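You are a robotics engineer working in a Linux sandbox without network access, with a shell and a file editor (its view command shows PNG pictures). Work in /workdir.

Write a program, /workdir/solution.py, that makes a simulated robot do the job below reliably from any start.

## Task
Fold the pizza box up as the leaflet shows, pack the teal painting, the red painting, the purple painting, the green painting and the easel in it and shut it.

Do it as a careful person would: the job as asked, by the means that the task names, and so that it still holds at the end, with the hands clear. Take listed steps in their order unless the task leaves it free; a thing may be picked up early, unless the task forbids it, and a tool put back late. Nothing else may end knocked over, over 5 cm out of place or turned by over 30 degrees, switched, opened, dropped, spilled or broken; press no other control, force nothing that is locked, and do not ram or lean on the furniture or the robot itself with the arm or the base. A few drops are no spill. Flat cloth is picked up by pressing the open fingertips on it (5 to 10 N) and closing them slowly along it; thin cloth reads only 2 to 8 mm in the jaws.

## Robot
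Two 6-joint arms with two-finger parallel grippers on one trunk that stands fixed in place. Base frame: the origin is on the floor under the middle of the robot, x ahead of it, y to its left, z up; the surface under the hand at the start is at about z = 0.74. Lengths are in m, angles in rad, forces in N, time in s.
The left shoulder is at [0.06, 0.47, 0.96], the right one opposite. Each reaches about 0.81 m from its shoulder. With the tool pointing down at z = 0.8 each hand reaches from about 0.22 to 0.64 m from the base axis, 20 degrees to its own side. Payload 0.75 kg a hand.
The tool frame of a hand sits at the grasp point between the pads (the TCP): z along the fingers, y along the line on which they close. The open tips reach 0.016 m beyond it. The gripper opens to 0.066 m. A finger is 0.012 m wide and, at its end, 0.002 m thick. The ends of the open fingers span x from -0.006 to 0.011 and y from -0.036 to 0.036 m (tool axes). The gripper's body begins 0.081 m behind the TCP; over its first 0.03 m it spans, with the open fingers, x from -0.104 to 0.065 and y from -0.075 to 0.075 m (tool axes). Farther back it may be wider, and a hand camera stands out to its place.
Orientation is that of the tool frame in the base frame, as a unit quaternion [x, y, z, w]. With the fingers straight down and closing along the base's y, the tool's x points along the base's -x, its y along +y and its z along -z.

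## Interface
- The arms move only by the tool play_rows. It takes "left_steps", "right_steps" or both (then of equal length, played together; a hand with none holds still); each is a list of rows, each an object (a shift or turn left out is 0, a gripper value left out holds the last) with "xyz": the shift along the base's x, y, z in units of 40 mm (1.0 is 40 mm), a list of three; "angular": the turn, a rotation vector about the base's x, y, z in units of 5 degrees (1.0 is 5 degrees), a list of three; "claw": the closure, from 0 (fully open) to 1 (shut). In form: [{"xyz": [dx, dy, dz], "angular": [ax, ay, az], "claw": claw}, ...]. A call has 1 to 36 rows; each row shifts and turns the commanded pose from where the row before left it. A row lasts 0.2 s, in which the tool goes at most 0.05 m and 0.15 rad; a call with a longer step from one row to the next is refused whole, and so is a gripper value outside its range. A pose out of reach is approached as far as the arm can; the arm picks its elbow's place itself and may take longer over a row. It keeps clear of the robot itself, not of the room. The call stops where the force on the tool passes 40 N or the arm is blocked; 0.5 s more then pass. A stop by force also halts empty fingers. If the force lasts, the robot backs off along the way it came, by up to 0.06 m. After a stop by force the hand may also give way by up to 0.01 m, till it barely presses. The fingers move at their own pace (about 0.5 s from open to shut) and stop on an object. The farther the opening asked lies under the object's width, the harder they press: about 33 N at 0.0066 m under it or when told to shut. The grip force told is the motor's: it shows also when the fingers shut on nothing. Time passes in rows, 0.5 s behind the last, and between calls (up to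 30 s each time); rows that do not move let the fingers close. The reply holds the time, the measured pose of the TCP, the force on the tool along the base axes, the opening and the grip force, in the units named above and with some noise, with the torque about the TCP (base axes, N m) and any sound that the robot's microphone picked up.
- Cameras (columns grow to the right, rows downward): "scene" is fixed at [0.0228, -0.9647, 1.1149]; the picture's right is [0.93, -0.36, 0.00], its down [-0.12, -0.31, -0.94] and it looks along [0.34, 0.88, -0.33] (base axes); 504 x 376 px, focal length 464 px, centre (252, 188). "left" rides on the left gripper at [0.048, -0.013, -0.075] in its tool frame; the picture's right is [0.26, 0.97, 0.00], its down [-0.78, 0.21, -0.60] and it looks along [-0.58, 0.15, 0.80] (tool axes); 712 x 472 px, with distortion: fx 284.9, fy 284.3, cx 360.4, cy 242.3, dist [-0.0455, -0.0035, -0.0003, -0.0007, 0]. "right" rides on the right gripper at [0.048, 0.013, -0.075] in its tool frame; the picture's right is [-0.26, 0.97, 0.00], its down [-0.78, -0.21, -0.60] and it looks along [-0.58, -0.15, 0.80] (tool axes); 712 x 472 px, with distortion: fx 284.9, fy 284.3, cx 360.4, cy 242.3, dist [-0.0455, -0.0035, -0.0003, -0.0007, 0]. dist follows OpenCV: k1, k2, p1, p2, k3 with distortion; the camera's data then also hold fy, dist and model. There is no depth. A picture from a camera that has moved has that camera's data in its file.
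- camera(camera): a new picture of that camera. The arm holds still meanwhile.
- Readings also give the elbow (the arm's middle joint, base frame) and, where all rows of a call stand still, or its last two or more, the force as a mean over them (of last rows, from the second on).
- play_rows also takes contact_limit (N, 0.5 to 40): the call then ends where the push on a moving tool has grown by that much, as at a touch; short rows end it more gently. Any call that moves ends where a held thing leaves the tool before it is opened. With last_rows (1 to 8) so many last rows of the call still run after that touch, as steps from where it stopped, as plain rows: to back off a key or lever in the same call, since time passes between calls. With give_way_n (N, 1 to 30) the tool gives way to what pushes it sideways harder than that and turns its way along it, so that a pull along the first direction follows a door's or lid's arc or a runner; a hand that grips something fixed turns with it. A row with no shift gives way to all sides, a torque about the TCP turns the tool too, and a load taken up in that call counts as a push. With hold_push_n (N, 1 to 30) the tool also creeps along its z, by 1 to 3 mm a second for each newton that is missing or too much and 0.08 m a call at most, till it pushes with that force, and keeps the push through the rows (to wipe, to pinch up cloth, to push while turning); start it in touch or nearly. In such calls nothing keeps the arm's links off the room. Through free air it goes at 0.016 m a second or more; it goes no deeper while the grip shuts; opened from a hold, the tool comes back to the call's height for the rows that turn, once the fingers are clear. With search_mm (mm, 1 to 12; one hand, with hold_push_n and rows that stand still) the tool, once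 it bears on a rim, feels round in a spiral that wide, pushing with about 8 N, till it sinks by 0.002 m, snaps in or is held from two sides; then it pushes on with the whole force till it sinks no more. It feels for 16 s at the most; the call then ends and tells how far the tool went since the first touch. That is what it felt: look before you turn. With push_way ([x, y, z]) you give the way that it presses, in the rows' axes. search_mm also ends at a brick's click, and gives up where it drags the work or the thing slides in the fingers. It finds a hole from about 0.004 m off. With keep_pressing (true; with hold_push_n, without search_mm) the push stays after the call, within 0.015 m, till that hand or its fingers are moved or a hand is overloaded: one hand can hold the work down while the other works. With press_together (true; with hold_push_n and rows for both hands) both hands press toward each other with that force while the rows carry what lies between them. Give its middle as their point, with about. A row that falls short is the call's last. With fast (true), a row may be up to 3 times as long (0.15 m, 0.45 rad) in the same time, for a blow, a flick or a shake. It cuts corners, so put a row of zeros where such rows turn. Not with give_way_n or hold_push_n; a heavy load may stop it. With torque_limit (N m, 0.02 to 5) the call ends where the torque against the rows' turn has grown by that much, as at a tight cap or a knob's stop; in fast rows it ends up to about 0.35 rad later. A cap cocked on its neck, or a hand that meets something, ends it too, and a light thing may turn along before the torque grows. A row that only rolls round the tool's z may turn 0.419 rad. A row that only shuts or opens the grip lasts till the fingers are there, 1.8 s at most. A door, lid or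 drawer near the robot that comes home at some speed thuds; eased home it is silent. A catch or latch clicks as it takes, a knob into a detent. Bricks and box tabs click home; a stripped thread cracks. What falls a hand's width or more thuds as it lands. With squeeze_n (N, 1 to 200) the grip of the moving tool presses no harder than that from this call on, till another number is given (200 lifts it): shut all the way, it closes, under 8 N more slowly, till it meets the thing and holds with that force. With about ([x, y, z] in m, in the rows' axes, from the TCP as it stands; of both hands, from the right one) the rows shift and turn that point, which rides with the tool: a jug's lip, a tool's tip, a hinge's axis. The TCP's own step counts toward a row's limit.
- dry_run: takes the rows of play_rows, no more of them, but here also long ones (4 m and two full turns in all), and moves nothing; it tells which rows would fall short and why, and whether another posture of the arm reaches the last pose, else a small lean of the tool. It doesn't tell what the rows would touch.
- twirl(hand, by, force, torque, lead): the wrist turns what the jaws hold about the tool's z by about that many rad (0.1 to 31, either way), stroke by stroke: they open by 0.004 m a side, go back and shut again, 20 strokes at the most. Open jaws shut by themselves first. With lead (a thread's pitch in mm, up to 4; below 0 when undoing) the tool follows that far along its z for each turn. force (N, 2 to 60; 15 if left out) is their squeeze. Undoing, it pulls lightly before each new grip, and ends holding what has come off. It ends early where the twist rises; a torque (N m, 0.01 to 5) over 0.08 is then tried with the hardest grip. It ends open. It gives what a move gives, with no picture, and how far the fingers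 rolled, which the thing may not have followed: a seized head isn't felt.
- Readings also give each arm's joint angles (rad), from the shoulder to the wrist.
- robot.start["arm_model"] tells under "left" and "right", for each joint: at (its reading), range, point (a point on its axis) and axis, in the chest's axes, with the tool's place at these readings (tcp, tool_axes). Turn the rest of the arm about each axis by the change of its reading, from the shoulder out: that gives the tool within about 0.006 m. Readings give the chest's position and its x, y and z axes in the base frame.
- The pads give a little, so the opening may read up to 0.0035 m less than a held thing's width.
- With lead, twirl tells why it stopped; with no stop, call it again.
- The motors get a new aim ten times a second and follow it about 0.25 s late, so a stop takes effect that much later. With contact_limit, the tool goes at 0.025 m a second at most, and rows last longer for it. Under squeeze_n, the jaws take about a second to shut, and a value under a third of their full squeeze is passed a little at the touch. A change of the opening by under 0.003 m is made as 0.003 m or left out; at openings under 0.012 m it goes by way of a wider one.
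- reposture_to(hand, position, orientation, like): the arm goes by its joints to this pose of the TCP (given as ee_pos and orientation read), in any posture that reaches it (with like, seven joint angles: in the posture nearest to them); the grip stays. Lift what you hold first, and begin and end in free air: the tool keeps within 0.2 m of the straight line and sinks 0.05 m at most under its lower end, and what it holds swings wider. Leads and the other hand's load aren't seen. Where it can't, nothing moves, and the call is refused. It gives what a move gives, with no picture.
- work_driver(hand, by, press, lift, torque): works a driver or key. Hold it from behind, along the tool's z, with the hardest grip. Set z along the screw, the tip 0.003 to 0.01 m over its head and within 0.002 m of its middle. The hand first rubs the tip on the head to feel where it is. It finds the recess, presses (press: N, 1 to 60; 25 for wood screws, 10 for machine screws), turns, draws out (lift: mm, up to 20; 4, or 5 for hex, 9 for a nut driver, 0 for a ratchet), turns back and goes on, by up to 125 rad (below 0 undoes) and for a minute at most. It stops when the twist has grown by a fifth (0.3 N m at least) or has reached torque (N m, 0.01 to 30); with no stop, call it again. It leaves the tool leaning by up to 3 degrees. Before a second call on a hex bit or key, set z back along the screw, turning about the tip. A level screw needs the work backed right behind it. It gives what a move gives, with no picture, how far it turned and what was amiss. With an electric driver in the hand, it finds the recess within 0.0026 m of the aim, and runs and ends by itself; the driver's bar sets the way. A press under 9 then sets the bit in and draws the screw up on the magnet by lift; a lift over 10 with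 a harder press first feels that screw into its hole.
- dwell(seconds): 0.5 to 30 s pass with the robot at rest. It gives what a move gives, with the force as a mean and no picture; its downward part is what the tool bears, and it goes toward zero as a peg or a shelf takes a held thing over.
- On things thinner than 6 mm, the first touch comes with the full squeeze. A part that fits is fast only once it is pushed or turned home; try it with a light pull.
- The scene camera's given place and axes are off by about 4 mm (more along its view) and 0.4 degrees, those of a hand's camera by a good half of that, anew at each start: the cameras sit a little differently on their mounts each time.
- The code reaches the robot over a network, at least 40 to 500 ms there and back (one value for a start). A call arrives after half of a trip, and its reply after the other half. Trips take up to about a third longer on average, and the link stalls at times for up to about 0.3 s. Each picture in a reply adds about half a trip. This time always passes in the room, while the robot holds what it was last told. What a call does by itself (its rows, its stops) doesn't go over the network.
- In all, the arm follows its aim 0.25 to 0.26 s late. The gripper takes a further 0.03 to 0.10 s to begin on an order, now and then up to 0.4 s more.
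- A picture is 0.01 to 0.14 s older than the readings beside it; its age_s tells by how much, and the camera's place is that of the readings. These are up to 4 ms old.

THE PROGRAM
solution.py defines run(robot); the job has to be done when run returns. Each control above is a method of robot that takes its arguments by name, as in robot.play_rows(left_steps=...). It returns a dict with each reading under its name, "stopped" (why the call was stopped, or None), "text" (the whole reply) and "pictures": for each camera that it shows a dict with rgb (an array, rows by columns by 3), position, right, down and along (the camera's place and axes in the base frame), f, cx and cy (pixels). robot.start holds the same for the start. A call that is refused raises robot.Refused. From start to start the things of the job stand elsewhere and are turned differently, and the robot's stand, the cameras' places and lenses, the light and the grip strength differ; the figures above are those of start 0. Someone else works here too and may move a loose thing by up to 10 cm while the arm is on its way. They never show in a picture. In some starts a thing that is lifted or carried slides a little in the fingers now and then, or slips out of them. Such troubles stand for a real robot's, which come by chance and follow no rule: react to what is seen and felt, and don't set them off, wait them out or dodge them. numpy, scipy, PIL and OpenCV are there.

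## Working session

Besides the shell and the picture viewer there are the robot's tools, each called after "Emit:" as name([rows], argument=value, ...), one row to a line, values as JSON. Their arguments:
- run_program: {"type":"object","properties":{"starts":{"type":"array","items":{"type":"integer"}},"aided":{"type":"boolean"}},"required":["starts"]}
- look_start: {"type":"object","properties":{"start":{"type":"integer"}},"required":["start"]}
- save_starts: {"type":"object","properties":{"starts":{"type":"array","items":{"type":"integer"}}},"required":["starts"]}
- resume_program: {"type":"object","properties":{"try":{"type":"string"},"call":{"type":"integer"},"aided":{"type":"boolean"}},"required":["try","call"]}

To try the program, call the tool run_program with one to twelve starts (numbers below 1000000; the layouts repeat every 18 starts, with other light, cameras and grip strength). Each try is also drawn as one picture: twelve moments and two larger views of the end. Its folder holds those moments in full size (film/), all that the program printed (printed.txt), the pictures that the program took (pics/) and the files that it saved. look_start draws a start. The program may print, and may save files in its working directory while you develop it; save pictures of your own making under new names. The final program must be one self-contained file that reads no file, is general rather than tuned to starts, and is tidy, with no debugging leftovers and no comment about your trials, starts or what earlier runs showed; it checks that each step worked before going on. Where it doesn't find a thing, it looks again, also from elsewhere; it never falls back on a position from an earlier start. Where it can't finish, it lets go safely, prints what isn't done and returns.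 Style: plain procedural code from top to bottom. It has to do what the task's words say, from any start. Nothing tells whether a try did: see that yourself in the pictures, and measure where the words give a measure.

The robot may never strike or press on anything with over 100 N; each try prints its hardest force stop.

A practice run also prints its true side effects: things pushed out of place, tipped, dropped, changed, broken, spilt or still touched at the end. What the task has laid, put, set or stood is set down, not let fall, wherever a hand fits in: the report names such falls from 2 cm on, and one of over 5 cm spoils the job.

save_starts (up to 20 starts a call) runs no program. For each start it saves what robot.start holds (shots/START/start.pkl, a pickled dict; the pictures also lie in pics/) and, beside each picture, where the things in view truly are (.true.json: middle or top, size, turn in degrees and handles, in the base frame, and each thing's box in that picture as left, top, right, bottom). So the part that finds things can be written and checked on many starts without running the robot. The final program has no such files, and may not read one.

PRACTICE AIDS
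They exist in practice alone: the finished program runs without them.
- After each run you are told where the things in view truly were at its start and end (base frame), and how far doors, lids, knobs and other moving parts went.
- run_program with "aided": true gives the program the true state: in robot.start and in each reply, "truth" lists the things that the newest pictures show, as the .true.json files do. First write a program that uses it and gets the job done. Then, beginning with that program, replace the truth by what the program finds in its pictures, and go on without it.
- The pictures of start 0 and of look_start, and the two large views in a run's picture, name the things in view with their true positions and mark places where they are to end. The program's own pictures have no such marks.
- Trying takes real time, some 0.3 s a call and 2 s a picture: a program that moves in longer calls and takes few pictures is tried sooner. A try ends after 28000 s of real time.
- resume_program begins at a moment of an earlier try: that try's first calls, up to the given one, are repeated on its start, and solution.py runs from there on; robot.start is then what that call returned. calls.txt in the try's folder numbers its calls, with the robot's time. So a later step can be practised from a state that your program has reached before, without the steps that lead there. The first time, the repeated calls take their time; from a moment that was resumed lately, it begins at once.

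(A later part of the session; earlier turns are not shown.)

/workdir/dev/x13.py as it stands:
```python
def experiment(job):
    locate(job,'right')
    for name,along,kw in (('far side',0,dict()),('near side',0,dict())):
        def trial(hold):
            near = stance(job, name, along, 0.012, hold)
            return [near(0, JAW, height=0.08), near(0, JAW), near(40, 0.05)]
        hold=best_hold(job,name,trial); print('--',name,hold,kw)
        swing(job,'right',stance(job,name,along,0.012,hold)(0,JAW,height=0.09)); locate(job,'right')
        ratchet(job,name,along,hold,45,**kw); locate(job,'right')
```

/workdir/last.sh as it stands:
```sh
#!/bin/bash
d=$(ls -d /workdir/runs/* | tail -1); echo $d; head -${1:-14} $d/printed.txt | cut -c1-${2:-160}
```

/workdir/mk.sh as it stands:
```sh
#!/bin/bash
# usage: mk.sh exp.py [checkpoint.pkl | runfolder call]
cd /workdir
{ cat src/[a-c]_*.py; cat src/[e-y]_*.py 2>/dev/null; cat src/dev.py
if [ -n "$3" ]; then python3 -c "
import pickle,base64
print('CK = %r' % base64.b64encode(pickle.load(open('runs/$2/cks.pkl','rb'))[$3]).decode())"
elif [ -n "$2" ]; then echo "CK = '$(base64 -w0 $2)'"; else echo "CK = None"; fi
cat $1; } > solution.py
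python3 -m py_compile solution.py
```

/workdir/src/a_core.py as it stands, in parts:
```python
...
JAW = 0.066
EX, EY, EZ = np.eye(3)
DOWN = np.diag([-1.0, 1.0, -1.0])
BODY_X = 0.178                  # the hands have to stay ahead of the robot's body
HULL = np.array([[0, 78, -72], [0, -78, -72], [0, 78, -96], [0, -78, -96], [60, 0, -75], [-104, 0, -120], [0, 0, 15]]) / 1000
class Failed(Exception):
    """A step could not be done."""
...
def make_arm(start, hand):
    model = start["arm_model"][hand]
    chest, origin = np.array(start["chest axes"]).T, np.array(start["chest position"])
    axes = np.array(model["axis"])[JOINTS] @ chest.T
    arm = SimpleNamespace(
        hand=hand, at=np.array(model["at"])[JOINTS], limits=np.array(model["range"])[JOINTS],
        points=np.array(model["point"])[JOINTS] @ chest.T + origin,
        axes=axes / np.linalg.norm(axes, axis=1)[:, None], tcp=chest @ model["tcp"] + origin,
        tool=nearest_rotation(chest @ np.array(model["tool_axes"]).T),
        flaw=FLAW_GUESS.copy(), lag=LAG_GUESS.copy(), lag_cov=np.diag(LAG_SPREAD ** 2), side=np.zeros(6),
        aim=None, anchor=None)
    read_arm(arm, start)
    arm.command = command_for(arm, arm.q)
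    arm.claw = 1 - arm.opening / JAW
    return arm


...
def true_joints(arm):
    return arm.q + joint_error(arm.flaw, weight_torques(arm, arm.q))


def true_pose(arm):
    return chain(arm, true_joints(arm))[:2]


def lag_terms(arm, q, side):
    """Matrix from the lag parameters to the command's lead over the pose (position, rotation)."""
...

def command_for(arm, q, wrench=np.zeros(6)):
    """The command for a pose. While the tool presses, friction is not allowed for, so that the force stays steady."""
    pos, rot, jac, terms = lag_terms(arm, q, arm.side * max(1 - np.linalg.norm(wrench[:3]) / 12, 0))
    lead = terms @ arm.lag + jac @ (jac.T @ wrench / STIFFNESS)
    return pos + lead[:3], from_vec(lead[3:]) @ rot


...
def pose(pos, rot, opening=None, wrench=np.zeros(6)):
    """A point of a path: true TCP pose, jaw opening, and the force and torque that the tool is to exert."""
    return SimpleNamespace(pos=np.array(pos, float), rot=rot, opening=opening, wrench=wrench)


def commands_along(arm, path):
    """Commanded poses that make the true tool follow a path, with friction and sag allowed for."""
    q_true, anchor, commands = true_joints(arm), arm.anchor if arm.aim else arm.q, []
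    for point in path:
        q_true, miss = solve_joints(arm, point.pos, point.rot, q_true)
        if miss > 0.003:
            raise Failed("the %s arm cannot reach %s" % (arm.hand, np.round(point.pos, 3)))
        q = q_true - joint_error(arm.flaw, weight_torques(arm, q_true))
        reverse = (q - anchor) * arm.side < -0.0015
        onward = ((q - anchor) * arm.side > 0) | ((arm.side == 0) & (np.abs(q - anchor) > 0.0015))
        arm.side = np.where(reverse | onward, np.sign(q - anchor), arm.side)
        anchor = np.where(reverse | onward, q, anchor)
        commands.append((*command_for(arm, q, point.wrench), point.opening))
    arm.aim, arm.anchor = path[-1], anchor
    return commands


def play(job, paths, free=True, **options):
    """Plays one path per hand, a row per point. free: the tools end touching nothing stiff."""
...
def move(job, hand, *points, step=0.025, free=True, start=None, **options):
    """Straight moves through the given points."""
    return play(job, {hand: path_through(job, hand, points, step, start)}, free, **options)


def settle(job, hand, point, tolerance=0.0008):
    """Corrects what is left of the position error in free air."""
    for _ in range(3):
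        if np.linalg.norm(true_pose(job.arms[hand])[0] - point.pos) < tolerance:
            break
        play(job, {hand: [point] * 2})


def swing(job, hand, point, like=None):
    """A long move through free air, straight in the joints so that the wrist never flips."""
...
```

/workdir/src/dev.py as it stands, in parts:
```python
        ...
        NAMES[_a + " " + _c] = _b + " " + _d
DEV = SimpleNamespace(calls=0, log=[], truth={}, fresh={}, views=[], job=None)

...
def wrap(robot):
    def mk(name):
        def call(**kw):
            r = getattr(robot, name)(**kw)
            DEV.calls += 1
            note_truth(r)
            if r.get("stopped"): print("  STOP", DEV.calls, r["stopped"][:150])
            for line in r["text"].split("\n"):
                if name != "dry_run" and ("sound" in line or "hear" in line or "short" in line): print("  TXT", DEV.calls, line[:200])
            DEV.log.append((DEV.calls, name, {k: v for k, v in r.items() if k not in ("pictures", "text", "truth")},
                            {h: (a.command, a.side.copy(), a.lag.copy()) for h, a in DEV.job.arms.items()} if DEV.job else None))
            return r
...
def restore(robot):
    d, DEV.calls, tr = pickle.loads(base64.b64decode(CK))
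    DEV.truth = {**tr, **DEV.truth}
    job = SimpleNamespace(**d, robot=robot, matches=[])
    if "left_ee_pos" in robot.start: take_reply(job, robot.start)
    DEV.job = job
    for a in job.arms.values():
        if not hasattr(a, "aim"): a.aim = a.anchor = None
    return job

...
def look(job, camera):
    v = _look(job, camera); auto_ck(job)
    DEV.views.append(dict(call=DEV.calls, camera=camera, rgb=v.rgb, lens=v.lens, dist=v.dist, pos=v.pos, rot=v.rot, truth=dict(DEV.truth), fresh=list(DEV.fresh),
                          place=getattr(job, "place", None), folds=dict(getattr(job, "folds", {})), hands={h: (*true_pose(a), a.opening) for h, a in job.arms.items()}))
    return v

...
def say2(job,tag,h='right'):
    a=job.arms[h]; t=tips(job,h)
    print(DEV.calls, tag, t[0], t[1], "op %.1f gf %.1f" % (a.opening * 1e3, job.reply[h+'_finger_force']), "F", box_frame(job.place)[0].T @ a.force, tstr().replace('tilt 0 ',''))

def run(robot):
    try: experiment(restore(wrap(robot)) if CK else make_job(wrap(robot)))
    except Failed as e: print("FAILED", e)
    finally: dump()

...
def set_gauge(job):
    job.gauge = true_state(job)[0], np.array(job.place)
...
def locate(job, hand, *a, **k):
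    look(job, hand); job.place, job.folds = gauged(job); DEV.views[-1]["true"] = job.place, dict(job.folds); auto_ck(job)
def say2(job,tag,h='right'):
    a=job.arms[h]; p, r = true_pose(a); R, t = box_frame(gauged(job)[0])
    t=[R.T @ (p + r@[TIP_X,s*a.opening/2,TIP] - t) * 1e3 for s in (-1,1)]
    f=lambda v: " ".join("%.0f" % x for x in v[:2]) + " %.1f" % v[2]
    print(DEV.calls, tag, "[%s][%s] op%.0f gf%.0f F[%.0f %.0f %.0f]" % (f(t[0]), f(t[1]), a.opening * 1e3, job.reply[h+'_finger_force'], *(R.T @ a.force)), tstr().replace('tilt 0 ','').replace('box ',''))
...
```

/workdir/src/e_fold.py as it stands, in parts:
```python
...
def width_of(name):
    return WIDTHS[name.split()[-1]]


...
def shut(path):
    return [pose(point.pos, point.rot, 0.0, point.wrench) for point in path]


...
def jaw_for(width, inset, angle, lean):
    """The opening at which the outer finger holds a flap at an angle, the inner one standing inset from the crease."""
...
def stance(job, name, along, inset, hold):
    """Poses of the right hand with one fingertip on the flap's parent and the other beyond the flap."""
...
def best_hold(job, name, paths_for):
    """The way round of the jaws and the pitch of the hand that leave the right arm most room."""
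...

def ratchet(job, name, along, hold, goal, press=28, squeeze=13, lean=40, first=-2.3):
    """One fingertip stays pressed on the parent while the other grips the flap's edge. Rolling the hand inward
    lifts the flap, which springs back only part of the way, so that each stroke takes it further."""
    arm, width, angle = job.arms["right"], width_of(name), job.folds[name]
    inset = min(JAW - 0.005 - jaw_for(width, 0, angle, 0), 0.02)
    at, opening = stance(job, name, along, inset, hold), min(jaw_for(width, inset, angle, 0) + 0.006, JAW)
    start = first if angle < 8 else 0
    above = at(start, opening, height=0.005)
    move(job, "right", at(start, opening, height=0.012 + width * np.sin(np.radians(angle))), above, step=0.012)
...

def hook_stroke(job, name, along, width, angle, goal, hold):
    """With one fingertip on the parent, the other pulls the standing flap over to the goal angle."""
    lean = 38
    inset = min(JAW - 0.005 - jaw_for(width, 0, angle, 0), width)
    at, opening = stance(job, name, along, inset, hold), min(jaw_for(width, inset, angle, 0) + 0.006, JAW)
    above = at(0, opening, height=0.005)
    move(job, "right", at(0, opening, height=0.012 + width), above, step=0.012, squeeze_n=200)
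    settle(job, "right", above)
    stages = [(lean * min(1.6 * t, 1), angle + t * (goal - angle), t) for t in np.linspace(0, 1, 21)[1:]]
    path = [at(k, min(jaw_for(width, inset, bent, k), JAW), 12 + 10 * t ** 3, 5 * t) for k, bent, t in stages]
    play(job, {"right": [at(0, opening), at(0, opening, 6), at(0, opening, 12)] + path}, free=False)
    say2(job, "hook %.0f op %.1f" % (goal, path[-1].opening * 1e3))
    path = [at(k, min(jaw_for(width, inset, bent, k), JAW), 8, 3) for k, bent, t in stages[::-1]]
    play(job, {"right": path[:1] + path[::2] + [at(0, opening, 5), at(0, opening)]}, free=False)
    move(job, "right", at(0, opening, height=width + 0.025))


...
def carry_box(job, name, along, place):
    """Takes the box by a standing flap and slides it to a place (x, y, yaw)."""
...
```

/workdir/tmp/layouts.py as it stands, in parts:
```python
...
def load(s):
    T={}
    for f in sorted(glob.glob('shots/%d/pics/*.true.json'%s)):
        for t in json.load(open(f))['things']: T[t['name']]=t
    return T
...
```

```bash
cd /workdir; python3 - <<'EOF'
s=open('src/a_core.py').read()
s=s.replace('''def command_for(arm, q, wrench=np.zeros(6)):
    """The command for a pose. While the tool presses, friction is not allowed for, so that the force stays steady."""
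    pos, rot, jac, terms = lag_terms(arm, q, arm.side * max(1 - np.linalg.norm(wrench[:3]) / 12, 0))
''','''def command_for(arm, q, wrench=np.zeros(6), motion=np.zeros(6)):
    """The command for a pose. While the tool presses on something, only joints that move have friction."""
    pressing = min(np.linalg.norm(wrench[:3]) / 8, 1)
    pos, rot, jac, terms = lag_terms(arm, q, (1 - pressing) * arm.side + pressing * np.clip(motion / 0.008, -0.8, 0.8))
''')
s=s.replace('''    q_true, anchor, commands = true_joints(arm), arm.anchor if arm.aim else arm.q, []
''','''    q_true, commands = true_joints(arm), []
    anchor, last = arm.trail if arm.aim else (arm.q, arm.q)
''').replace('''        commands.append((*command_for(arm, q, point.wrench), point.opening))
    arm.aim, arm.anchor = path[-1], anchor
''','''        commands.append((*command_for(arm, q, point.wrench, q - last), point.opening))
        last = q
    arm.aim, arm.trail = path[-1], (anchor, last)
''').replace("aim=None, anchor=None)","aim=None, trail=None)")
open('src/a_core.py','w').write(s)
s=open('src/dev.py').read()
s=s.replace('''if not hasattr(a, "aim"): a.aim = a.anchor = None''','''if not hasattr(a, "trail"): a.aim = a.trail = None''')
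s=s.replace('''if r.get("stopped"): print("  STOP", DEV.calls, r["stopped"][:150])''','''if r.get("stopped"):
                print("  STOP", DEV.calls, r["stopped"][:90]); DEV.stops += 1
                if DEV.stops > DEV.max_stops: raise SystemExit''').replace("DEV = SimpleNamespace(calls=0,","DEV = SimpleNamespace(stops=0, max_stops=1, calls=0,").replace('''except Failed as e: print("FAILED", e)''','''except (Failed, SystemExit) as e: print("FAILED", e)''')
open('src/dev.py','w').write(s)
s=open('src/e_fold.py').read()
a=s.index('def ratchet'); b=s.index('def hook_stroke')
s=s[:a]+'''def press_down(job, at, lean, opening, press, clear):
    """Sets the inner fingertip on the parent; returns the stance with the force corrected by its reading."""
    above = at(lean, opening, height=0.005)
    move(job, "right", at(lean, opening, height=clear), above, step=0.012)
    settle(job, "right", above)
    down = at(lean, opening, press)
    move(job, "right", at(lean, opening), down, down, step=0.004, free=False)
    missing = np.clip(down.wrench[:3] + job.arms["right"].force, -8, 8)
    say2(job, "down")

    def corrected(*args, **options):
        point = at(*args, **options)
        point.wrench[:3] += missing * min(np.linalg.norm(point.wrench[:3]) / 10, 1)
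        return point
    return corrected


def ratchet(job, name, along, hold, goal, force=(24, 5, 13), first=-2.3):
    """One fingertip stays pressed on the parent while the other grips the flap's edge. Rolling the hand inward
    lifts the flap, which springs back only part of the way, so that each stroke takes it further."""
    arm, width, angle = job.arms["right"], width_of(name), job.folds[name]
    inset = min(JAW - 0.005 - jaw_for(width, 0, angle, 0), 0.02)
    opening = min(jaw_for(width, inset, angle, 0) + 0.006, JAW)
    at = press_down(job, stance(job, name, along, inset, hold), first * (angle < 7), opening, 24 if angle < 7 else 15,
                    0.012 + width * np.sin(np.radians(angle)))
    while True:
        (press, push, squeeze), start, lean = (force, first, 28) if angle < 7 else ((15, 3, 7), 0, 40)
        play(job, {"right": shut([at(start, opening, press, push)] * 4)}, free=False, squeeze_n=squeeze)
        say2(job, "squeeze")
        rise = width * np.sin(np.radians(angle))
        held = arm.opening - width * np.cos(np.radians(angle))

        def span(k):
            k = np.radians(k)
            return held * np.cos(k) + np.sqrt(max(width ** 2 - (rise + held * np.sin(k)) ** 2, 0))

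        leans = np.r_[np.linspace(start, lean, 13)[1:], lean]
        done = play(job, {"right": shut([at(k, span(k), press, push) for k in leans])}, free=False)
        say2(job, "roll %.0f" % (span(lean) * 1e3))
        if not done or arm.opening < span(lean) - 0.012 and angle < 20:
            done = False
            break
        bent = lean + np.degrees(np.arcsin(min((rise + held * np.sin(np.radians(lean))) / width, 1)))
        angle = 0.66 * (bent - 11)
        opening, gripped = min(jaw_for(width, inset, angle - 8, 0) + 0.004, JAW), arm.opening
        wide = min(max(opening, gripped + 0.008), JAW)
        move(job, "right", at(lean, gripped, 10), at(lean - 3, gripped + 0.004, 10), at(lean - 15, wide, 10), at(0, wide, 10),
             at(0, opening, 12), start=at(lean, gripped, press), step=0.01, free=False)
        say2(job, "back %.0f" % angle)
        if angle > goal:
            break
    pos, rot = true_pose(arm)
    move(job, "right", pose(pos + 0.004 * EZ, rot, arm.opening), at(0, opening, height=width + 0.025), step=0.012, squeeze_n=200)
    say2(job, "up")
    return done


'''+s[b:]
open('src/e_fold.py','w').write(s)
EOF
./mk.sh dev/x13.py 027_start5 26
```

```text
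(no output)
```

Emit:
resume_program(try="027_start5", call=26, aided=true)

```text
start 5: the program ran to its end; ended at 99 s after 19 calls; force stops 1, the hardest at 40 N; side effects: none; picture: runs/031_start5/film.png
truly, at the start (base frame, m): pizza box middle [0.465, -0.241, 0.741], turned -176.0 degrees; teal painting middle [0.482, 0.176, 0.757], turned -111.0 degrees; pizza box inside top [0.465, -0.243, 0.743], turned -176.0 degrees; red painting middle [0.449, 0.092, 0.757], turned -110.0 degrees; purple painting middle [0.57, 0.142, 0.757], turned -112.0 degrees; green painting middle [0.538, 0.058, 0.757], turned -109.0 degrees; easel middle [0.643, 0.066, 0.758], turned -111.0 degrees; pizza box right front ear middle [0.336, -0.133, 0.741], turned to -0.0 degrees (shut 90.0, open 0.0); pizza box right side middle [0.344, -0.25, 0.741], turned to 0.0 degrees (shut 90.0, open 0.0); pizza box front wall middle [0.456, -0.125, 0.741], turned to -0.0 degrees (shut 90.0, open 0.0); pizza box wall top middle [0.454, -0.098, 0.741], turned to -0.0 degrees (shut 90.0, open 0.0); pizza box inner wall middle [0.452, -0.071, 0.741], turned to 0.0 degrees (shut 90.0, open 0.0); mini painting board middle [0.554, 0.1, 0.744], turned -111.0 degrees; pizza box right back ear middle [0.353, -0.365, 0.741], turned to 0.0 degrees (shut 90.0, open 0.0); pizza box back wall middle [0.474, -0.356, 0.741], turned to -0.0 degrees (shut 90.0, open 0.0); pizza box left front ear middle [0.576, -0.115, 0.741], turned to -0.0 degrees (shut 90.0, open 0.0)
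truly, at the end (base frame, m): pizza box middle [0.38, -0.28, 0.742], turned -170.0 degrees; teal painting middle [0.482, 0.176, 0.757], turned -111.0 degrees; pizza box inside top [0.38, -0.282, 0.743], turned -170.0 degrees; red painting middle [0.449, 0.092, 0.757], turned -110.0 degrees; purple painting middle [0.57, 0.142, 0.757], turned -112.0 degrees; green painting middle [0.538, 0.058, 0.757], turned -109.0 degrees; easel middle [0.643, 0.066, 0.758], turned -111.0 degrees; pizza box right side middle [0.261, -0.301, 0.742], turned to 1.4 degrees (shut 90.0, open 0.0); pizza box right front ear middle [0.241, -0.185, 0.742], turned to 0.0 degrees (shut 90.0, open 0.0); pizza box right back ear middle [0.281, -0.414, 0.742], turned to 0.0 degrees (shut 90.0, open 0.0); pizza box front wall middle [0.361, -0.166, 0.742], turned to 0.0 degrees (shut 90.0, open 0.0); pizza box back wall middle [0.4, -0.394, 0.741], turned to -0.0 degrees (shut 90.0, open 0.0); pizza box wall top middle [0.356, -0.139, 0.742], turned to 0.0 degrees (shut 90.0, open 0.0); pizza box inner wall middle [0.351, -0.113, 0.742], turned to -0.0 degrees (shut 90.0, open 0.0); pizza box right lid wing middle [0.31, -0.525, 0.742], turned to 0.0 degrees (shut 90.0, open 0.0); pizza box left side middle [0.499, -0.26, 0.742], turned to 0.1 degrees (shut 90.0, open 0.0)
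truly, parts that move: pizza box right front ear turns from 90 (shut) to 0 (open) degrees: -0 at the start, -0 to -0 on the way, 0 at the end; pizza box right side turns from 90 (shut) to 0 (open) degrees: 0 at the start, 0 to 1.4 on the way, 1.4 at the end; pizza box front wall turns from 90 (shut) to 0 (open) degrees: -0 at the start, -0 to -0 on the way, 0 at the end; pizza box wall top turns from 90 (shut) to 0 (open) degrees: -0 at the start, -0 to -0 on the way, 0 at the end; pizza box inner wall turns from 90 (shut) to 0 (open) degrees: 0 at the start, 0 to 0 on the way, -0 at the end; pizza box right back ear turns from 90 (shut) to 0 (open) degrees: 0 at the start, 0 to 0 on the way, 0 at the end; pizza box back wall turns from 90 (shut) to 0 (open) degrees: -0 at the start, -0 to -0 on the way, -0 at the end; pizza box left front ear turns from 90 (shut) to 0 (open) degrees: -0 at the start, -0 to -0 on the way, 0 at the end
-- far side (-1, 10) {}
31 down [152 -5 0.4][86 -5 2.6] op66 gf1 F[5 1 20] 378 -280 741 yaw 10 | 
32 squeeze [145 -5 0.1][86 -5 2.5] op60 gf12 F[-0 0 26] 379 -280 741 yaw 10 | 
33 roll 58 [102 -5 10.8][86 -5 3.1] op17 gf0 F[-7 -0 20] 382 -279 741 yaw 9 | 
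34 up [148 -5 77.0][84 -5 77.1] op64 gf0 F[-9 -4 1] 379 -281 742 yaw 10 | 
-- near side (1, 0) {}
41 down [-86 -1 3.2][-152 -1 0.6] op66 gf0 F[1 1 20] 380 -281 741 yaw 10 | 
42 squeeze [-86 -1 3.3][-143 -1 0.6] op57 gf13 F[-2 -1 20] 378 -281 741 yaw 10 | 
  STOP 43 stopped in row 7 (right hand): the force on the tool passed its limit at 40 N (the reading
43 roll 56 [-85 -1 3.7][-145 -0 14.8] op60 gf1 F[0 0 2] 381 -280 741 yaw 10 | ns=1
44 up [-88 -2 73.9][-152 -2 74.2] op64 gf0 F[6 3 -4] 380 -280 742 yaw 10 | ns=1
```

```bash
cd /workdir; ./last.sh 12
```

```text
/workdir/runs/031_start5
-- far side (-1, 10) {}
31 down [152 -5 0.4][86 -5 2.6] op66 gf1 F[5 1 20] 378 -280 741 yaw 10 | 
32 squeeze [145 -5 0.1][86 -5 2.5] op60 gf12 F[-0 0 26] 379 -280 741 yaw 10 | 
33 roll 58 [102 -5 10.8][86 -5 3.1] op17 gf0 F[-7 -0 20] 382 -279 741 yaw 9 | 
34 up [148 -5 77.0][84 -5 77.1] op64 gf0 F[-9 -4 1] 379 -281 742 yaw 10 | 
-- near side (1, 0) {}
41 down [-86 -1 3.2][-152 -1 0.6] op66 gf0 F[1 1 20] 380 -281 741 yaw 10 | 
42 squeeze [-86 -1 3.3][-143 -1 0.6] op57 gf13 F[-2 -1 20] 378 -281 741 yaw 10 | 
  STOP 43 stopped in row 7 (right hand): the force on the tool passed its limit at 40 N (the reading
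43 roll 56 [-85 -1 3.7][-145 -0 14.8] op60 gf1 F[0 0 2] 381 -280 741 yaw 10 | ns=1
44 up [-88 -2 73.9][-152 -2 74.2] op64 gf0 F[6 3 -4] 380 -280 742 yaw 10 | ns=1
```

```bash
cd /workdir; cat > dev/x15.py <<'EOF'
def test(job,name,hold,first,press,push,s0,squeeze,rows=12,along=0):
    h='right'; arm=job.arms[h]; width=width_of(name); inset=JAW-0.004-width
    swing(job,h,stance(job,name,along,inset,hold)(0,JAW,height=0.07)); locate(job,h)
    print('--',name,hold,first,press,push,s0,squeeze,rows,'start %.0f'%job.folds[name])
    at=press_down(job,stance(job,name,along,inset,hold),first,JAW,press,0.02)
    play(job,{h:shut([at(first,JAW-0.003,press,push)]*4)},free=False,squeeze_n=s0); say2(job,'sq')
    op=arm.opening
    play(job,{h:shut([at(k,op,press,push) for k in np.r_[first,first,np.linspace(first,14,rows),14]])},free=False,squeeze_n=squeeze); say2(job,'roll')
    ok=arm.opening>op-0.008
    pos,rot=true_pose(arm); op=arm.opening
    move(job,h,pose(pos,rot,op),pose(pos+0.015*EZ,rot,op),at(0,JAW,height=0.06),step=0.01)
    return ok
def experiment(job):
    DEV.max_stops=3
    for a in (((-1,10),-3.6,22,2,8,10),((-1,10),-3.6,22,2,8,14),((-1,10),-3.6,22,2,6,7),((1,0),-3.6,22,2,8,10)):
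        if test(job,'far side',*a): break
    for a in (((1,0),-3.6,22,2,6,7),((1,0),-3.6,22,2,8,10)):
        if test(job,'near side',*a): break
EOF
./mk.sh dev/x15.py 027_start5 26
```

```text
(no output)
```

Emit:
resume_program(try="027_start5", call=26, aided=true)

```text
start 5: the program ran to its end; ended at 122 s after 29 calls; force stops 2, the hardest at 54 N; side effects: none; picture: runs/032_start5/film.png
truly, at the start (base frame, m): pizza box middle [0.465, -0.241, 0.741], turned -176.0 degrees; teal painting middle [0.482, 0.176, 0.757], turned -111.0 degrees; pizza box inside top [0.465, -0.243, 0.743], turned -176.0 degrees; red painting middle [0.449, 0.092, 0.757], turned -110.0 degrees; purple painting middle [0.57, 0.142, 0.757], turned -112.0 degrees; green painting middle [0.538, 0.058, 0.757], turned -109.0 degrees; easel middle [0.643, 0.066, 0.758], turned -111.0 degrees; pizza box right front ear middle [0.336, -0.133, 0.741], turned to -0.0 degrees (shut 90.0, open 0.0); pizza box right side middle [0.344, -0.25, 0.741], turned to 0.0 degrees (shut 90.0, open 0.0); pizza box front wall middle [0.456, -0.125, 0.741], turned to -0.0 degrees (shut 90.0, open 0.0); pizza box wall top middle [0.454, -0.098, 0.741], turned to -0.0 degrees (shut 90.0, open 0.0); pizza box inner wall middle [0.452, -0.071, 0.741], turned to 0.0 degrees (shut 90.0, open 0.0); mini painting board middle [0.554, 0.1, 0.744], turned -111.0 degrees; pizza box right back ear middle [0.353, -0.365, 0.741], turned to 0.0 degrees (shut 90.0, open 0.0); pizza box back wall middle [0.474, -0.356, 0.741], turned to -0.0 degrees (shut 90.0, open 0.0); pizza box left front ear middle [0.576, -0.115, 0.741], turned to -0.0 degrees (shut 90.0, open 0.0)
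truly, at the end (base frame, m): pizza box middle [0.369, -0.285, 0.742], turned -170.0 degrees; teal painting middle [0.482, 0.176, 0.757], turned -111.0 degrees; pizza box inside top [0.369, -0.286, 0.743], turned -170.0 degrees; red painting middle [0.449, 0.092, 0.757], turned -110.0 degrees; purple painting middle [0.57, 0.142, 0.757], turned -112.0 degrees; green painting middle [0.538, 0.058, 0.757], turned -109.0 degrees; easel middle [0.643, 0.066, 0.758], turned -111.0 degrees; pizza box right side middle [0.25, -0.305, 0.742], turned to 0.0 degrees (shut 90.0, open 0.0); pizza box right front ear middle [0.23, -0.189, 0.742], turned to 0.0 degrees (shut 90.0, open 0.0); pizza box right back ear middle [0.269, -0.418, 0.742], turned to 0.0 degrees (shut 90.0, open 0.0); pizza box front wall middle [0.349, -0.17, 0.742], turned to 0.1 degrees (shut 90.0, open 0.0); pizza box wall top middle [0.345, -0.143, 0.742], turned to -0.0 degrees (shut 90.0, open 0.0); pizza box back wall middle [0.388, -0.399, 0.742], turned to 0.0 degrees (shut 90.0, open 0.0); pizza box inner wall middle [0.34, -0.117, 0.742], turned to -0.0 degrees (shut 90.0, open 0.0); pizza box left side middle [0.488, -0.264, 0.743], turned to 3.5 degrees (shut 90.0, open 0.0); pizza box right lid wing middle [0.298, -0.529, 0.742], turned to 0.0 degrees (shut 90.0, open 0.0)
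truly, parts that move: pizza box right front ear turns from 90 (shut) to 0 (open) degrees: -0 at the start, -0 to -0 on the way, 0 at the end; pizza box right side turns from 90 (shut) to 0 (open) degrees: 0 at the start, 0 to 0 on the way, 0 at the end; pizza box front wall turns from 90 (shut) to 0 (open) degrees: -0 at the start, -0 to 0.1 on the way, 0.1 at the end; pizza box wall top turns from 90 (shut) to 0 (open) degrees: -0 at the start, -0 to -0 on the way, -0 at the end; pizza box inner wall turns from 90 (shut) to 0 (open) degrees: 0 at the start, 0 to 0 on the way, -0 at the end; pizza box right back ear turns from 90 (shut) to 0 (open) degrees: 0 at the start, 0 to 0 on the way, 0 at the end; pizza box back wall turns from 90 (shut) to 0 (open) degrees: -0 at the start, -0 to -0 on the way, 0 at the end; pizza box left front ear turns from 90 (shut) to 0 (open) degrees: -0 at the start, -0 to -0 on the way, 0 at the end
-- far side (-1, 10) -3.6 22 2 8 10 12 start 0
32 down [149 -5 -0.2][85 -4 3.2] op65 gf0 F[-5 -1 16] 378 -280 741 yaw 10 | 
33 sq [145 -4 0.1][85 -4 3.1] op60 gf6 F[12 4 20] 380 -280 741 yaw 9 | 
34 roll [143 -5 15.5][89 -5 3.2] op55 gf10 F[9 4 27] 370 -284 741 yaw 10 | fs=18
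-- near side (1, 0) -3.6 22 2 6 7 12 start 0
  STOP 42 stopped in row 3 (right hand): the force on the tool passed its limit at 51 N (the reading
42 down [-84 2 10.2][-149 0 6.2] op65 gf0 F[-1 -2 12] 369 -285 742 yaw 10 | fs=4
  TXT 43 right hand out of reach, approached as far as the arm can: row 1 (row 1: the arm would meet the robot's body; short by 0.021 m and 0.07 rad)
43 sq [-93 2 9.7][-140 1 6.9] op47 gf0 F[-0 -0 13] 369 -285 742 yaw 10 | fs=4
44 roll [-103 4 12.2][-103 4 12.2] op0 gf6 F[-5 -2 1] 369 -285 742 yaw 10 | fs=4
-- near side (1, 0) -3.6 22 2 8 10 12 start 0
  STOP 52 stopped in row 3 (right hand): the force on the tool passed its limit at 54 N (the reading
52 down [-84 2 10.5][-148 1 6.4] op64 gf0 F[-1 -2 12] 369 -285 742 yaw 10 | fs=4
  TXT 53 right hand out of reach, approached as far as the arm can: row 1 (row 1: the arm would meet the robot's body; short by 0.02 m and 0.052 rad)
53 sq [-92 3 9.9][-140 1 6.9] op47 gf0 F[-3 -2 15] 369 -285 742 yaw 10 | fs=4
54 roll [-102 3 11.7][-102 3 11.7] op0 gf13 F[-1 -0 1] 369 -285 742 yaw 10 | fs=4
```

View /workdir/tmp/layouts.png

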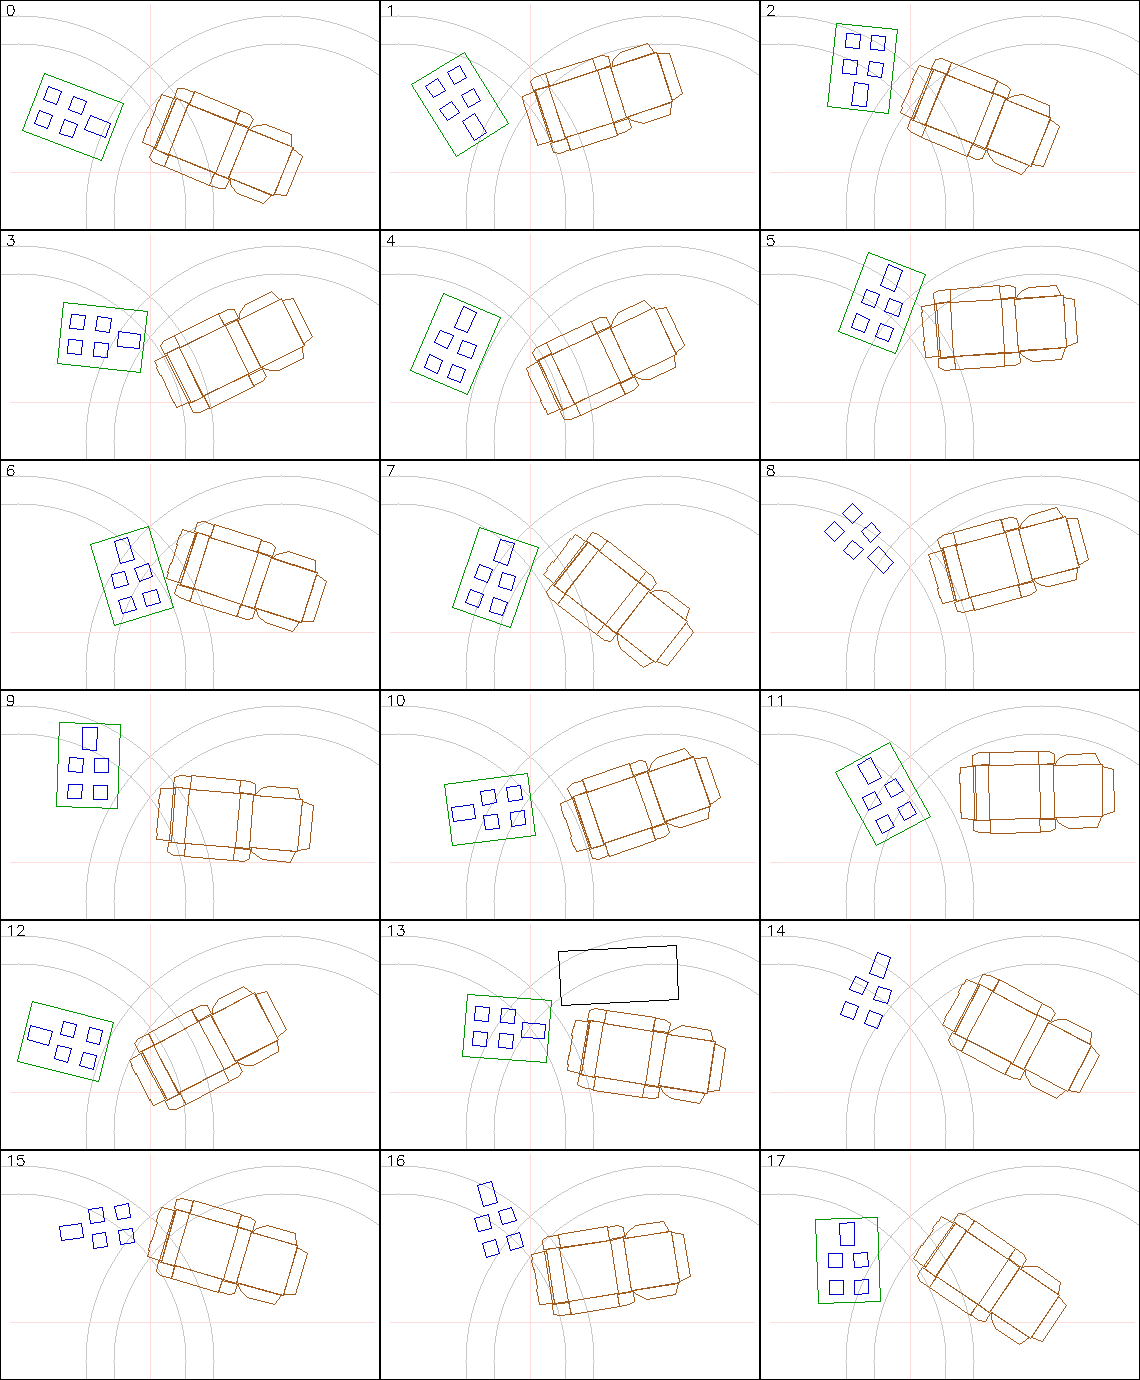

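```bash
cd /workdir; cat tmp/layouts.py; ls shots; python3 - <<'EOF'
import json,glob
f=sorted(glob.glob('shots/3/pics/*.true.json'))
print(f)
for t in json.load(open(f[-1]))[:40] if isinstance(json.load(open(f[-1])),list) else json.load(open(f[-1])).items(): 
    s=str(t)
    if 'pizza box ' not in s[:40]: print(s[:300])
EOF
```

```text
import sys,pickle,json,glob
sys.path.insert(0,'/workdir')
from solution import *
def load(s):
    T={}
    for f in sorted(glob.glob('shots/%d/pics/*.true.json'%s)):
        for t in json.load(open(f))['things']: T[t['name']]=t
    return T
if __name__=='__main__':
  tiles=[]
  for s in range(18):
    T=load(s); im=np.full((230,380,3),255,np.uint8); sc=280
    P=lambda p:(int(150-p[1]*sc),int(228-p[0]*sc))
    def poly(pts,c,fill=False):
        a=np.array([P(p) for p in pts],np.int32)
        cv2.fillPoly(im,[a],c) if fill else cv2.polylines(im,[a],True,c)
    for y in (0.47,-0.47):
        for r in (0.6,0.7): cv2.circle(im,P((0.06,y)),int(r*sc),(200,200,200))
    cv2.line(im,P((0.2,0.5)),P((0.2,-0.8)),(220,220,255)); cv2.line(im,P((0,0)),P((0.8,0)),(220,220,255))
    if 'pizza box' in T:
        b=T['pizza box']; pl=np.r_[b['centre'][:2],np.radians(b['yaw']%360-180)]; R,t=box_frame(pl)
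        for p in PANELS.values(): poly(p.outline@R[:2,:2].T+t[:2],(30,90,160))
    for n,t in T.items():
        if 'pizza' in n or 'size' not in t: continue
        R=deg(EZ,t['yaw'])[:2,:2]; c=np.array(t.get('centre',t.get('top')))[:2]
        poly(np.array([[1,1],[1,-1],[-1,-1],[-1,1]])*np.array(t['size'][:2])/2@R.T+c,(0,0,0) if 'leaf' in n else (0,150,0) if 'board' in n else (200,0,0))
    cv2.putText(im,str(s),(5,15),0,0.5,(0,0,0)); cv2.rectangle(im,(0,0),(379,229),(0,0,0)); tiles.append(im)
    print(s,[ (n,t.get('centre'),t.get('yaw'),t.get('size')) for n,t in T.items() if n in('box leaflet',) or 'board' in n], set(T)-{n for n in T if 'pizza' in n or 'painting' in n or 'easel' in n or 'leaflet' in n})
  cv2.imwrite('tmp/a.png',np.vstack([np.hstack(tiles[i:i+3]) for i in range(0,18,3)]))
0
1
10
11
12
13
14
15
16
17
2
3
4
5
6
7
8
9
['shots/3/pics/000_left.true.json', 'shots/3/pics/000_right.true.json', 'shots/3/pics/000_scene.true.json']
('time_s', 0.0)
('things', [{'name': 'pizza box', 'centre': [0.347, -0.229, 0.741], 'size': [0.193, 0.183, 0.003], 'yaw': -154.0, 'tilt': 0, 'foot_top_z': [0.74, 0.743], 'box': [211, 189, 329, 226]}, {'name': 'teal painting', 'centre': [0.485, 0.259, 0.757], 'size': [0.05, 0.05, 0.016], 'yaw': 174.0, 'tilt': 0, 'fo
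```

```bash
cd /workdir; python3 - <<'EOF'
import cv2,numpy as np
t=[]
for s in range(18):
    im=cv2.imread('shots/%d/pics/000_scene.png'%s); im=cv2.resize(im,(336,250),interpolation=cv2.INTER_AREA); cv2.putText(im,str(s),(5,20),0,0.7,(0,0,255),2); t.append(im)
t+= [t[0]*0]*2
cv2.imwrite('tmp/a.png',np.vstack([np.hstack(t[i:i+5]) for i in range(0,20,5)]))
EOF
```

```text
(no output)
```

View /workdir/tmp/a.png

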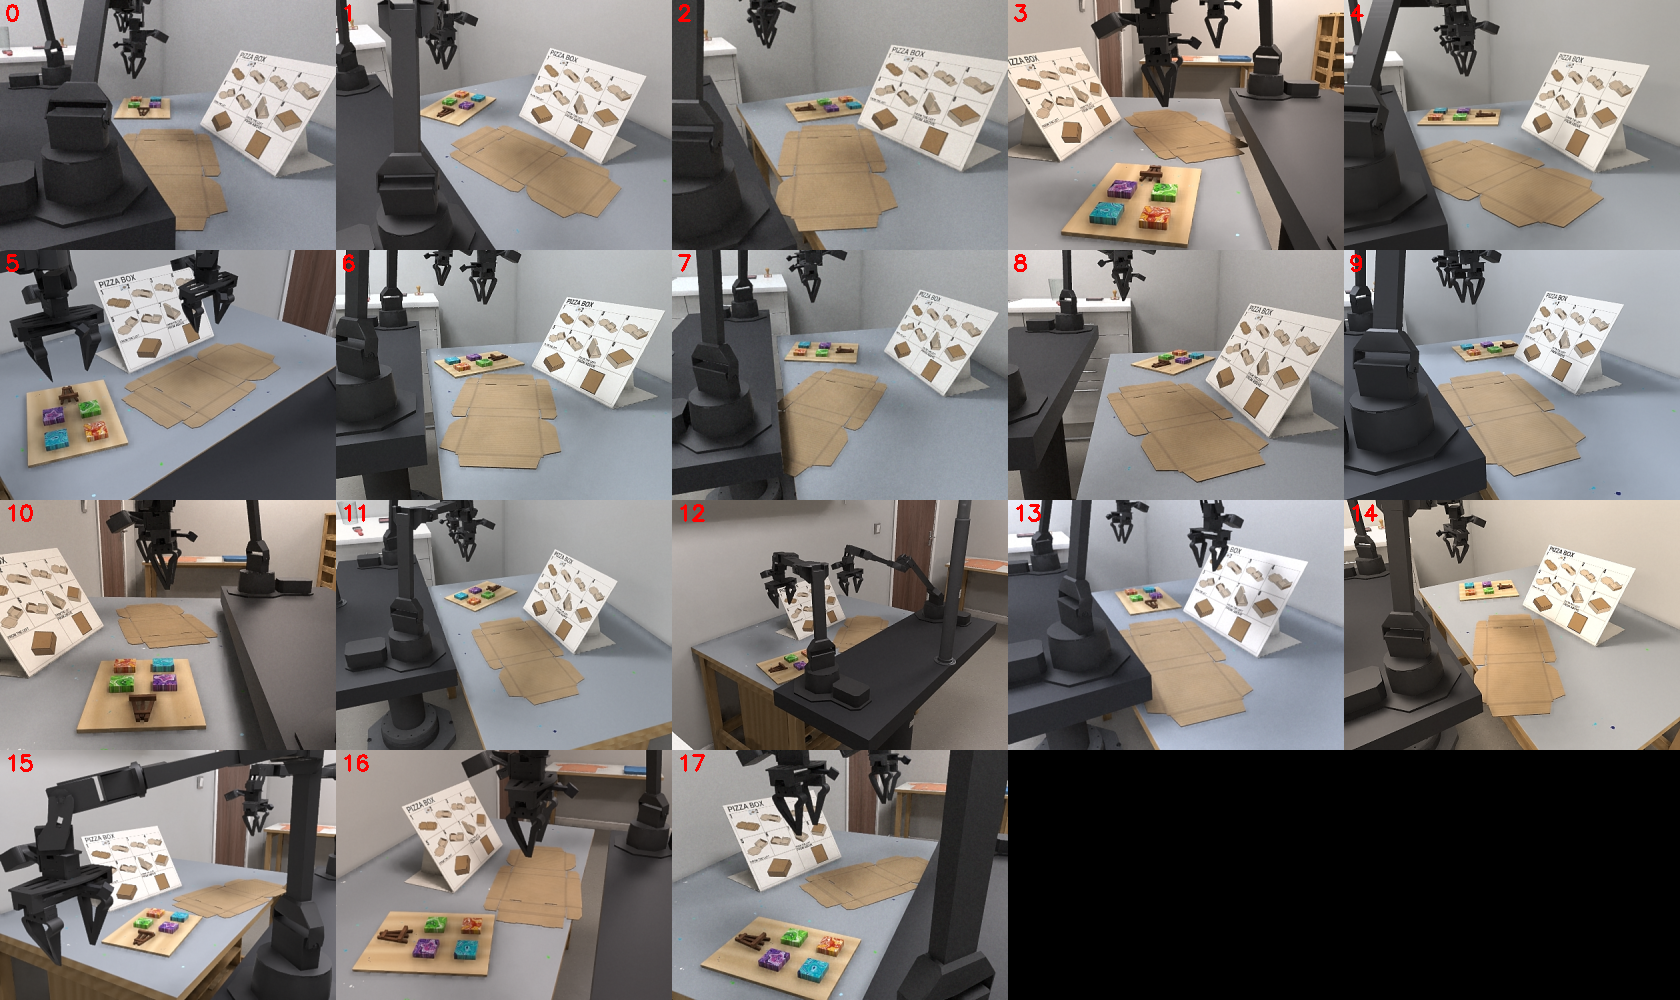

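```bash
cd /workdir; python3 - <<'EOF'
s=open('src/e_fold.py').read()
s=s.replace("missing = np.clip(down.wrench[:3] + job.arms[\"right\"].force, -8, 8)","missing = np.clip(down.wrench[2] + job.arms[\"right\"].force[2], -5, 5) * EZ")
s=s.replace("force=(24, 5, 13), first=-2.3","force=(22, 2, 10), first=-3.5")
s=s.replace("opening, 24 if angle < 7 else 15,","opening, force[0] if angle < 7 else 15,")
s=s.replace('''play(job, {"right": shut([at(start, opening, press, push)] * 4)}, free=False, squeeze_n=squeeze)''','''play(job, {"right": shut([at(start, opening - 0.003, press, push)] * 4)}, free=False, squeeze_n=min(squeeze, 8))''')
s=s.replace('''leans = np.r_[np.linspace(start, lean, 13)[1:], lean]
        done = play(job, {"right": shut([at(k, span(k), press, push) for k in leans])}, free=False)''','''leans = np.r_[start, start + (lean - start) * np.linspace(0, 1, 16) ** 1.3, lean]
        done = play(job, {"right": shut([at(k, span(k), press, push) for k in leans])}, free=False, squeeze_n=squeeze)''')
open('src/e_fold.py','w').write(s)
s=open('src/a_core.py').read()
s=s.replace("BODY_X = 0.178 ","BODY_X = 0.185 ")
open('src/a_core.py','w').write(s)
EOF
cat > dev/x13.py <<'EOF'
def do(job,name,along=0,**kw):
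    def trial(hold):
        near = stance(job, name, along, 0.012, hold)
        return [near(0, JAW, height=0.08), near(-4, JAW), near(40, 0.05)]
    hold=best_hold(job,name,trial); print('--',name,hold,kw)
    swing(job,'right',stance(job,name,along,0.012,hold)(0,JAW,height=0.09)); locate(job,'right')
    if not ratchet(job,name,along,hold,45,**kw): raise Failed('slip')
    locate(job,'right')
def experiment(job):
    if not hasattr(job,'gauge'): look(job,'right'); set_gauge(job)
    do(job,'near side')
    carry_box(job,'near side',0,np.array([0.40,-0.32,-0.05])); locate(job,'right'); print(job.place*1e3)
    do(job,'far side')
EOF
./mk.sh dev/x13.py runs/016_start5/ck_cal.pkl
```

```text
(no output)
```

Emit:
resume_program(try="016_start5", call=20, aided=true)

```text
start 5: the program ran to its end; ended at 147 s after 36 calls; force stops 0; side effects: none; picture: runs/033_start5/film.png
truly, at the start (base frame, m): pizza box middle [0.465, -0.241, 0.741], turned -176.0 degrees; teal painting middle [0.482, 0.176, 0.757], turned -111.0 degrees; pizza box inside top [0.465, -0.243, 0.743], turned -176.0 degrees; red painting middle [0.449, 0.092, 0.757], turned -110.0 degrees; purple painting middle [0.57, 0.142, 0.757], turned -112.0 degrees; green painting middle [0.538, 0.058, 0.757], turned -109.0 degrees; easel middle [0.643, 0.066, 0.758], turned -111.0 degrees; pizza box right front ear middle [0.336, -0.133, 0.741], turned to -0.0 degrees (shut 90.0, open 0.0); pizza box right side middle [0.344, -0.25, 0.741], turned to 0.0 degrees (shut 90.0, open 0.0); pizza box front wall middle [0.456, -0.125, 0.741], turned to -0.0 degrees (shut 90.0, open 0.0); pizza box wall top middle [0.454, -0.098, 0.741], turned to -0.0 degrees (shut 90.0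, open 0.0); pizza box inner wall middle [0.452, -0.071, 0.741], turned to 0.0 degrees (shut 90.0, open 0.0); mini painting board middle [0.554, 0.1, 0.744], turned -111.0 degrees; pizza box right back ear middle [0.353, -0.365, 0.741], turned to 0.0 degrees (shut 90.0, open 0.0); pizza box back wall middle [0.474, -0.356, 0.741], turned to -0.0 degrees (shut 90.0, open 0.0); pizza box left front ear middle [0.576, -0.115, 0.741], turned to -0.0 degrees (shut 90.0, open 0.0)
truly, at the end (base frame, m): pizza box middle [0.482, -0.235, 0.742], turned -176.0 degrees; teal painting middle [0.482, 0.176, 0.757], turned -111.0 degrees; pizza box inside top [0.483, -0.237, 0.743], turned -176.0 degrees; red painting middle [0.449, 0.092, 0.757], turned -110.0 degrees; purple painting middle [0.57, 0.142, 0.757], turned -112.0 degrees; green painting middle [0.538, 0.058, 0.757], turned -109.0 degrees; easel middle [0.643, 0.066, 0.758], turned -111.0 degrees; pizza box left side middle [0.603, -0.227, 0.742], turned to 0.1 degrees (shut 90.0, open 0.0); pizza box left back ear middle [0.611, -0.342, 0.742], turned to 0.0 degrees (shut 90.0, open 0.0); pizza box left front ear middle [0.594, -0.11, 0.742], turned to 0.0 degrees (shut 90.0, open 0.0); pizza box back wall middle [0.49, -0.351, 0.742], turned to -0.0 degrees (shut 90.0, open 0.0); pizza box front wall middle [0.474, -0.12, 0.742], turned to 0.3 degrees (shut 90.0, open 0.0); box leaflet middle [0.75, -0.345, 0.873], turned -87.0 degrees; pizza box wall top middle [0.472, -0.092, 0.742], turned to -0.0 degrees (shut 90.0, open 0.0); pizza box inner wall middle [0.471, -0.066, 0.742], turned to -0.0 degrees (shut 90.0, open 0.0); pizza box right side middle [0.365, -0.243, 0.753], turned to 28.2 degrees (shut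 90.0, open 0.0)
truly, parts that move: pizza box right front ear turns from 90 (shut) to 0 (open) degrees: -0 at the start, -0 to -0 on the way, 0 at the end; pizza box right side turns from 90 (shut) to 0 (open) degrees: 0 at the start, 0 to 70.5 on the way, 28.2 at the end; pizza box front wall turns from 90 (shut) to 0 (open) degrees: -0 at the start, -0 to 0.6 on the way, 0.3 at the end; pizza box wall top turns from 90 (shut) to 0 (open) degrees: -0 at the start, -0 to -0 on the way, -0 at the end; pizza box inner wall turns from 90 (shut) to 0 (open) degrees: 0 at the start, 0 to 0 on the way, -0 at the end; pizza box right back ear turns from 90 (shut) to 0 (open) degrees: 0 at the start, 0 to 0 on the way, 0 at the end; pizza box back wall turns from 90 (shut) to 0 (open) degrees: -0 at the start, -0 to 0.1 on the way, -0 at the end; pizza box left front ear turns from 90 (shut) to 0 (open) degrees: -0 at the start, -0 to -0 on the way, 0 at the end
-- near side (-1, 0) {}
29 down [-149 -0 0.4][-84 -1 4.3] op65 gf0 F[4 3 18] 465 -241 741 yaw 4 | 
30 squeeze [-148 0 0.3][-94 0 2.7] op54 gf8 F[-6 -0 28] 464 -241 741 yaw 4 | 
31 roll 53 [-135 1 25.7][-93 0 3.2] op48 gf9 F[-15 -6 28] 466 -239 741 yaw 5 | ns=33
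32 back 13 [-157 -1 2.8][-93 -0 2.6] op64 gf0 F[4 4 10] 473 -238 741 yaw 5 | ns=11
33 squeeze [-143 -0 2.6][-94 -0 2.9] op49 gf3 F[1 1 14] 470 -239 741 yaw 5 | ns=11
34 roll 48 [-130 0 32.2][-94 0 3.1] op46 gf5 F[-14 -4 20] 473 -237 741 yaw 5 | ns=52
35 back 29 [-155 -0 3.0][-94 -0 3.1] op61 gf0 F[3 3 11] 476 -237 741 yaw 5 | ns=22
36 squeeze [-139 0 2.9][-96 -0 3.1] op42 gf5 F[-1 -0 8] 472 -238 741 yaw 5 | ns=22
37 roll 42 [-127 0 29.1][-95 0 3.1] op41 gf5 F[-9 -2 22] 475 -237 741 yaw 5 | ns=62
38 back 38 [-153 -2 2.9][-96 -2 2.7] op57 gf0 F[0 1 10] 477 -237 741 yaw 5 | ns=29
39 squeeze [-136 -2 2.7][-96 -3 3.0] op40 gf5 F[2 0 9] 473 -237 741 yaw 5 | ns=29
40 roll 38 [-124 -2 27.2][-95 -1 3.4] op38 gf6 F[-14 -6 23] 476 -236 741 yaw 5 | ns=70
41 back 46 [-149 -4 2.9][-96 -4 2.9] op54 gf0 F[5 3 11] 479 -236 741 yaw 5 | front=1 ns=32
42 up [-149 -1 77.4][-96 -2 77.5] op53 gf0 F[2 1 -5] 478 -236 742 yaw 5 | front=1 ns=32
[ 490.8 -255.2   53.1]
-- far side (1, 30) {}
53 down [85 3 3.9][150 4 0.7] op65 gf0 F[-0 -1 20] 478 -236 741 yaw 5 | front=1
54 squeeze [85 3 3.5][146 4 0.8] op60 gf5 F[12 3 18] 480 -236 741 yaw 5 | front=1
55 roll 59 [86 2 4.2][101 3 12.0] op17 gf0 F[-7 -3 21] 484 -235 741 yaw 4 | ns=28
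56 up [81 5 78.8][144 6 79.0] op64 gf0 F[-13 -3 1] 482 -235 742 yaw 4 | ns=28
FAILED slip
```

```bash
cd /workdir; ./last.sh 10
```

```text
/workdir/runs/033_start5
-- near side (-1, 0) {}
29 down [-149 -0 0.4][-84 -1 4.3] op65 gf0 F[4 3 18] 465 -241 741 yaw 4 | 
30 squeeze [-148 0 0.3][-94 0 2.7] op54 gf8 F[-6 -0 28] 464 -241 741 yaw 4 | 
31 roll 53 [-135 1 25.7][-93 0 3.2] op48 gf9 F[-15 -6 28] 466 -239 741 yaw 5 | ns=33
32 back 13 [-157 -1 2.8][-93 -0 2.6] op64 gf0 F[4 4 10] 473 -238 741 yaw 5 | ns=11
33 squeeze [-143 -0 2.6][-94 -0 2.9] op49 gf3 F[1 1 14] 470 -239 741 yaw 5 | ns=11
34 roll 48 [-130 0 32.2][-94 0 3.1] op46 gf5 F[-14 -4 20] 473 -237 741 yaw 5 | ns=52
35 back 29 [-155 -0 3.0][-94 -0 3.1] op61 gf0 F[3 3 11] 476 -237 741 yaw 5 | ns=22
36 squeeze [-139 0 2.9][-96 -0 3.1] op42 gf5 F[-1 -0 8] 472 -238 741 yaw 5 | ns=22
37 roll 42 [-127 0 29.1][-95 0 3.1] op41 gf5 F[-9 -2 22] 475 -237 741 yaw 5 | ns=62
```

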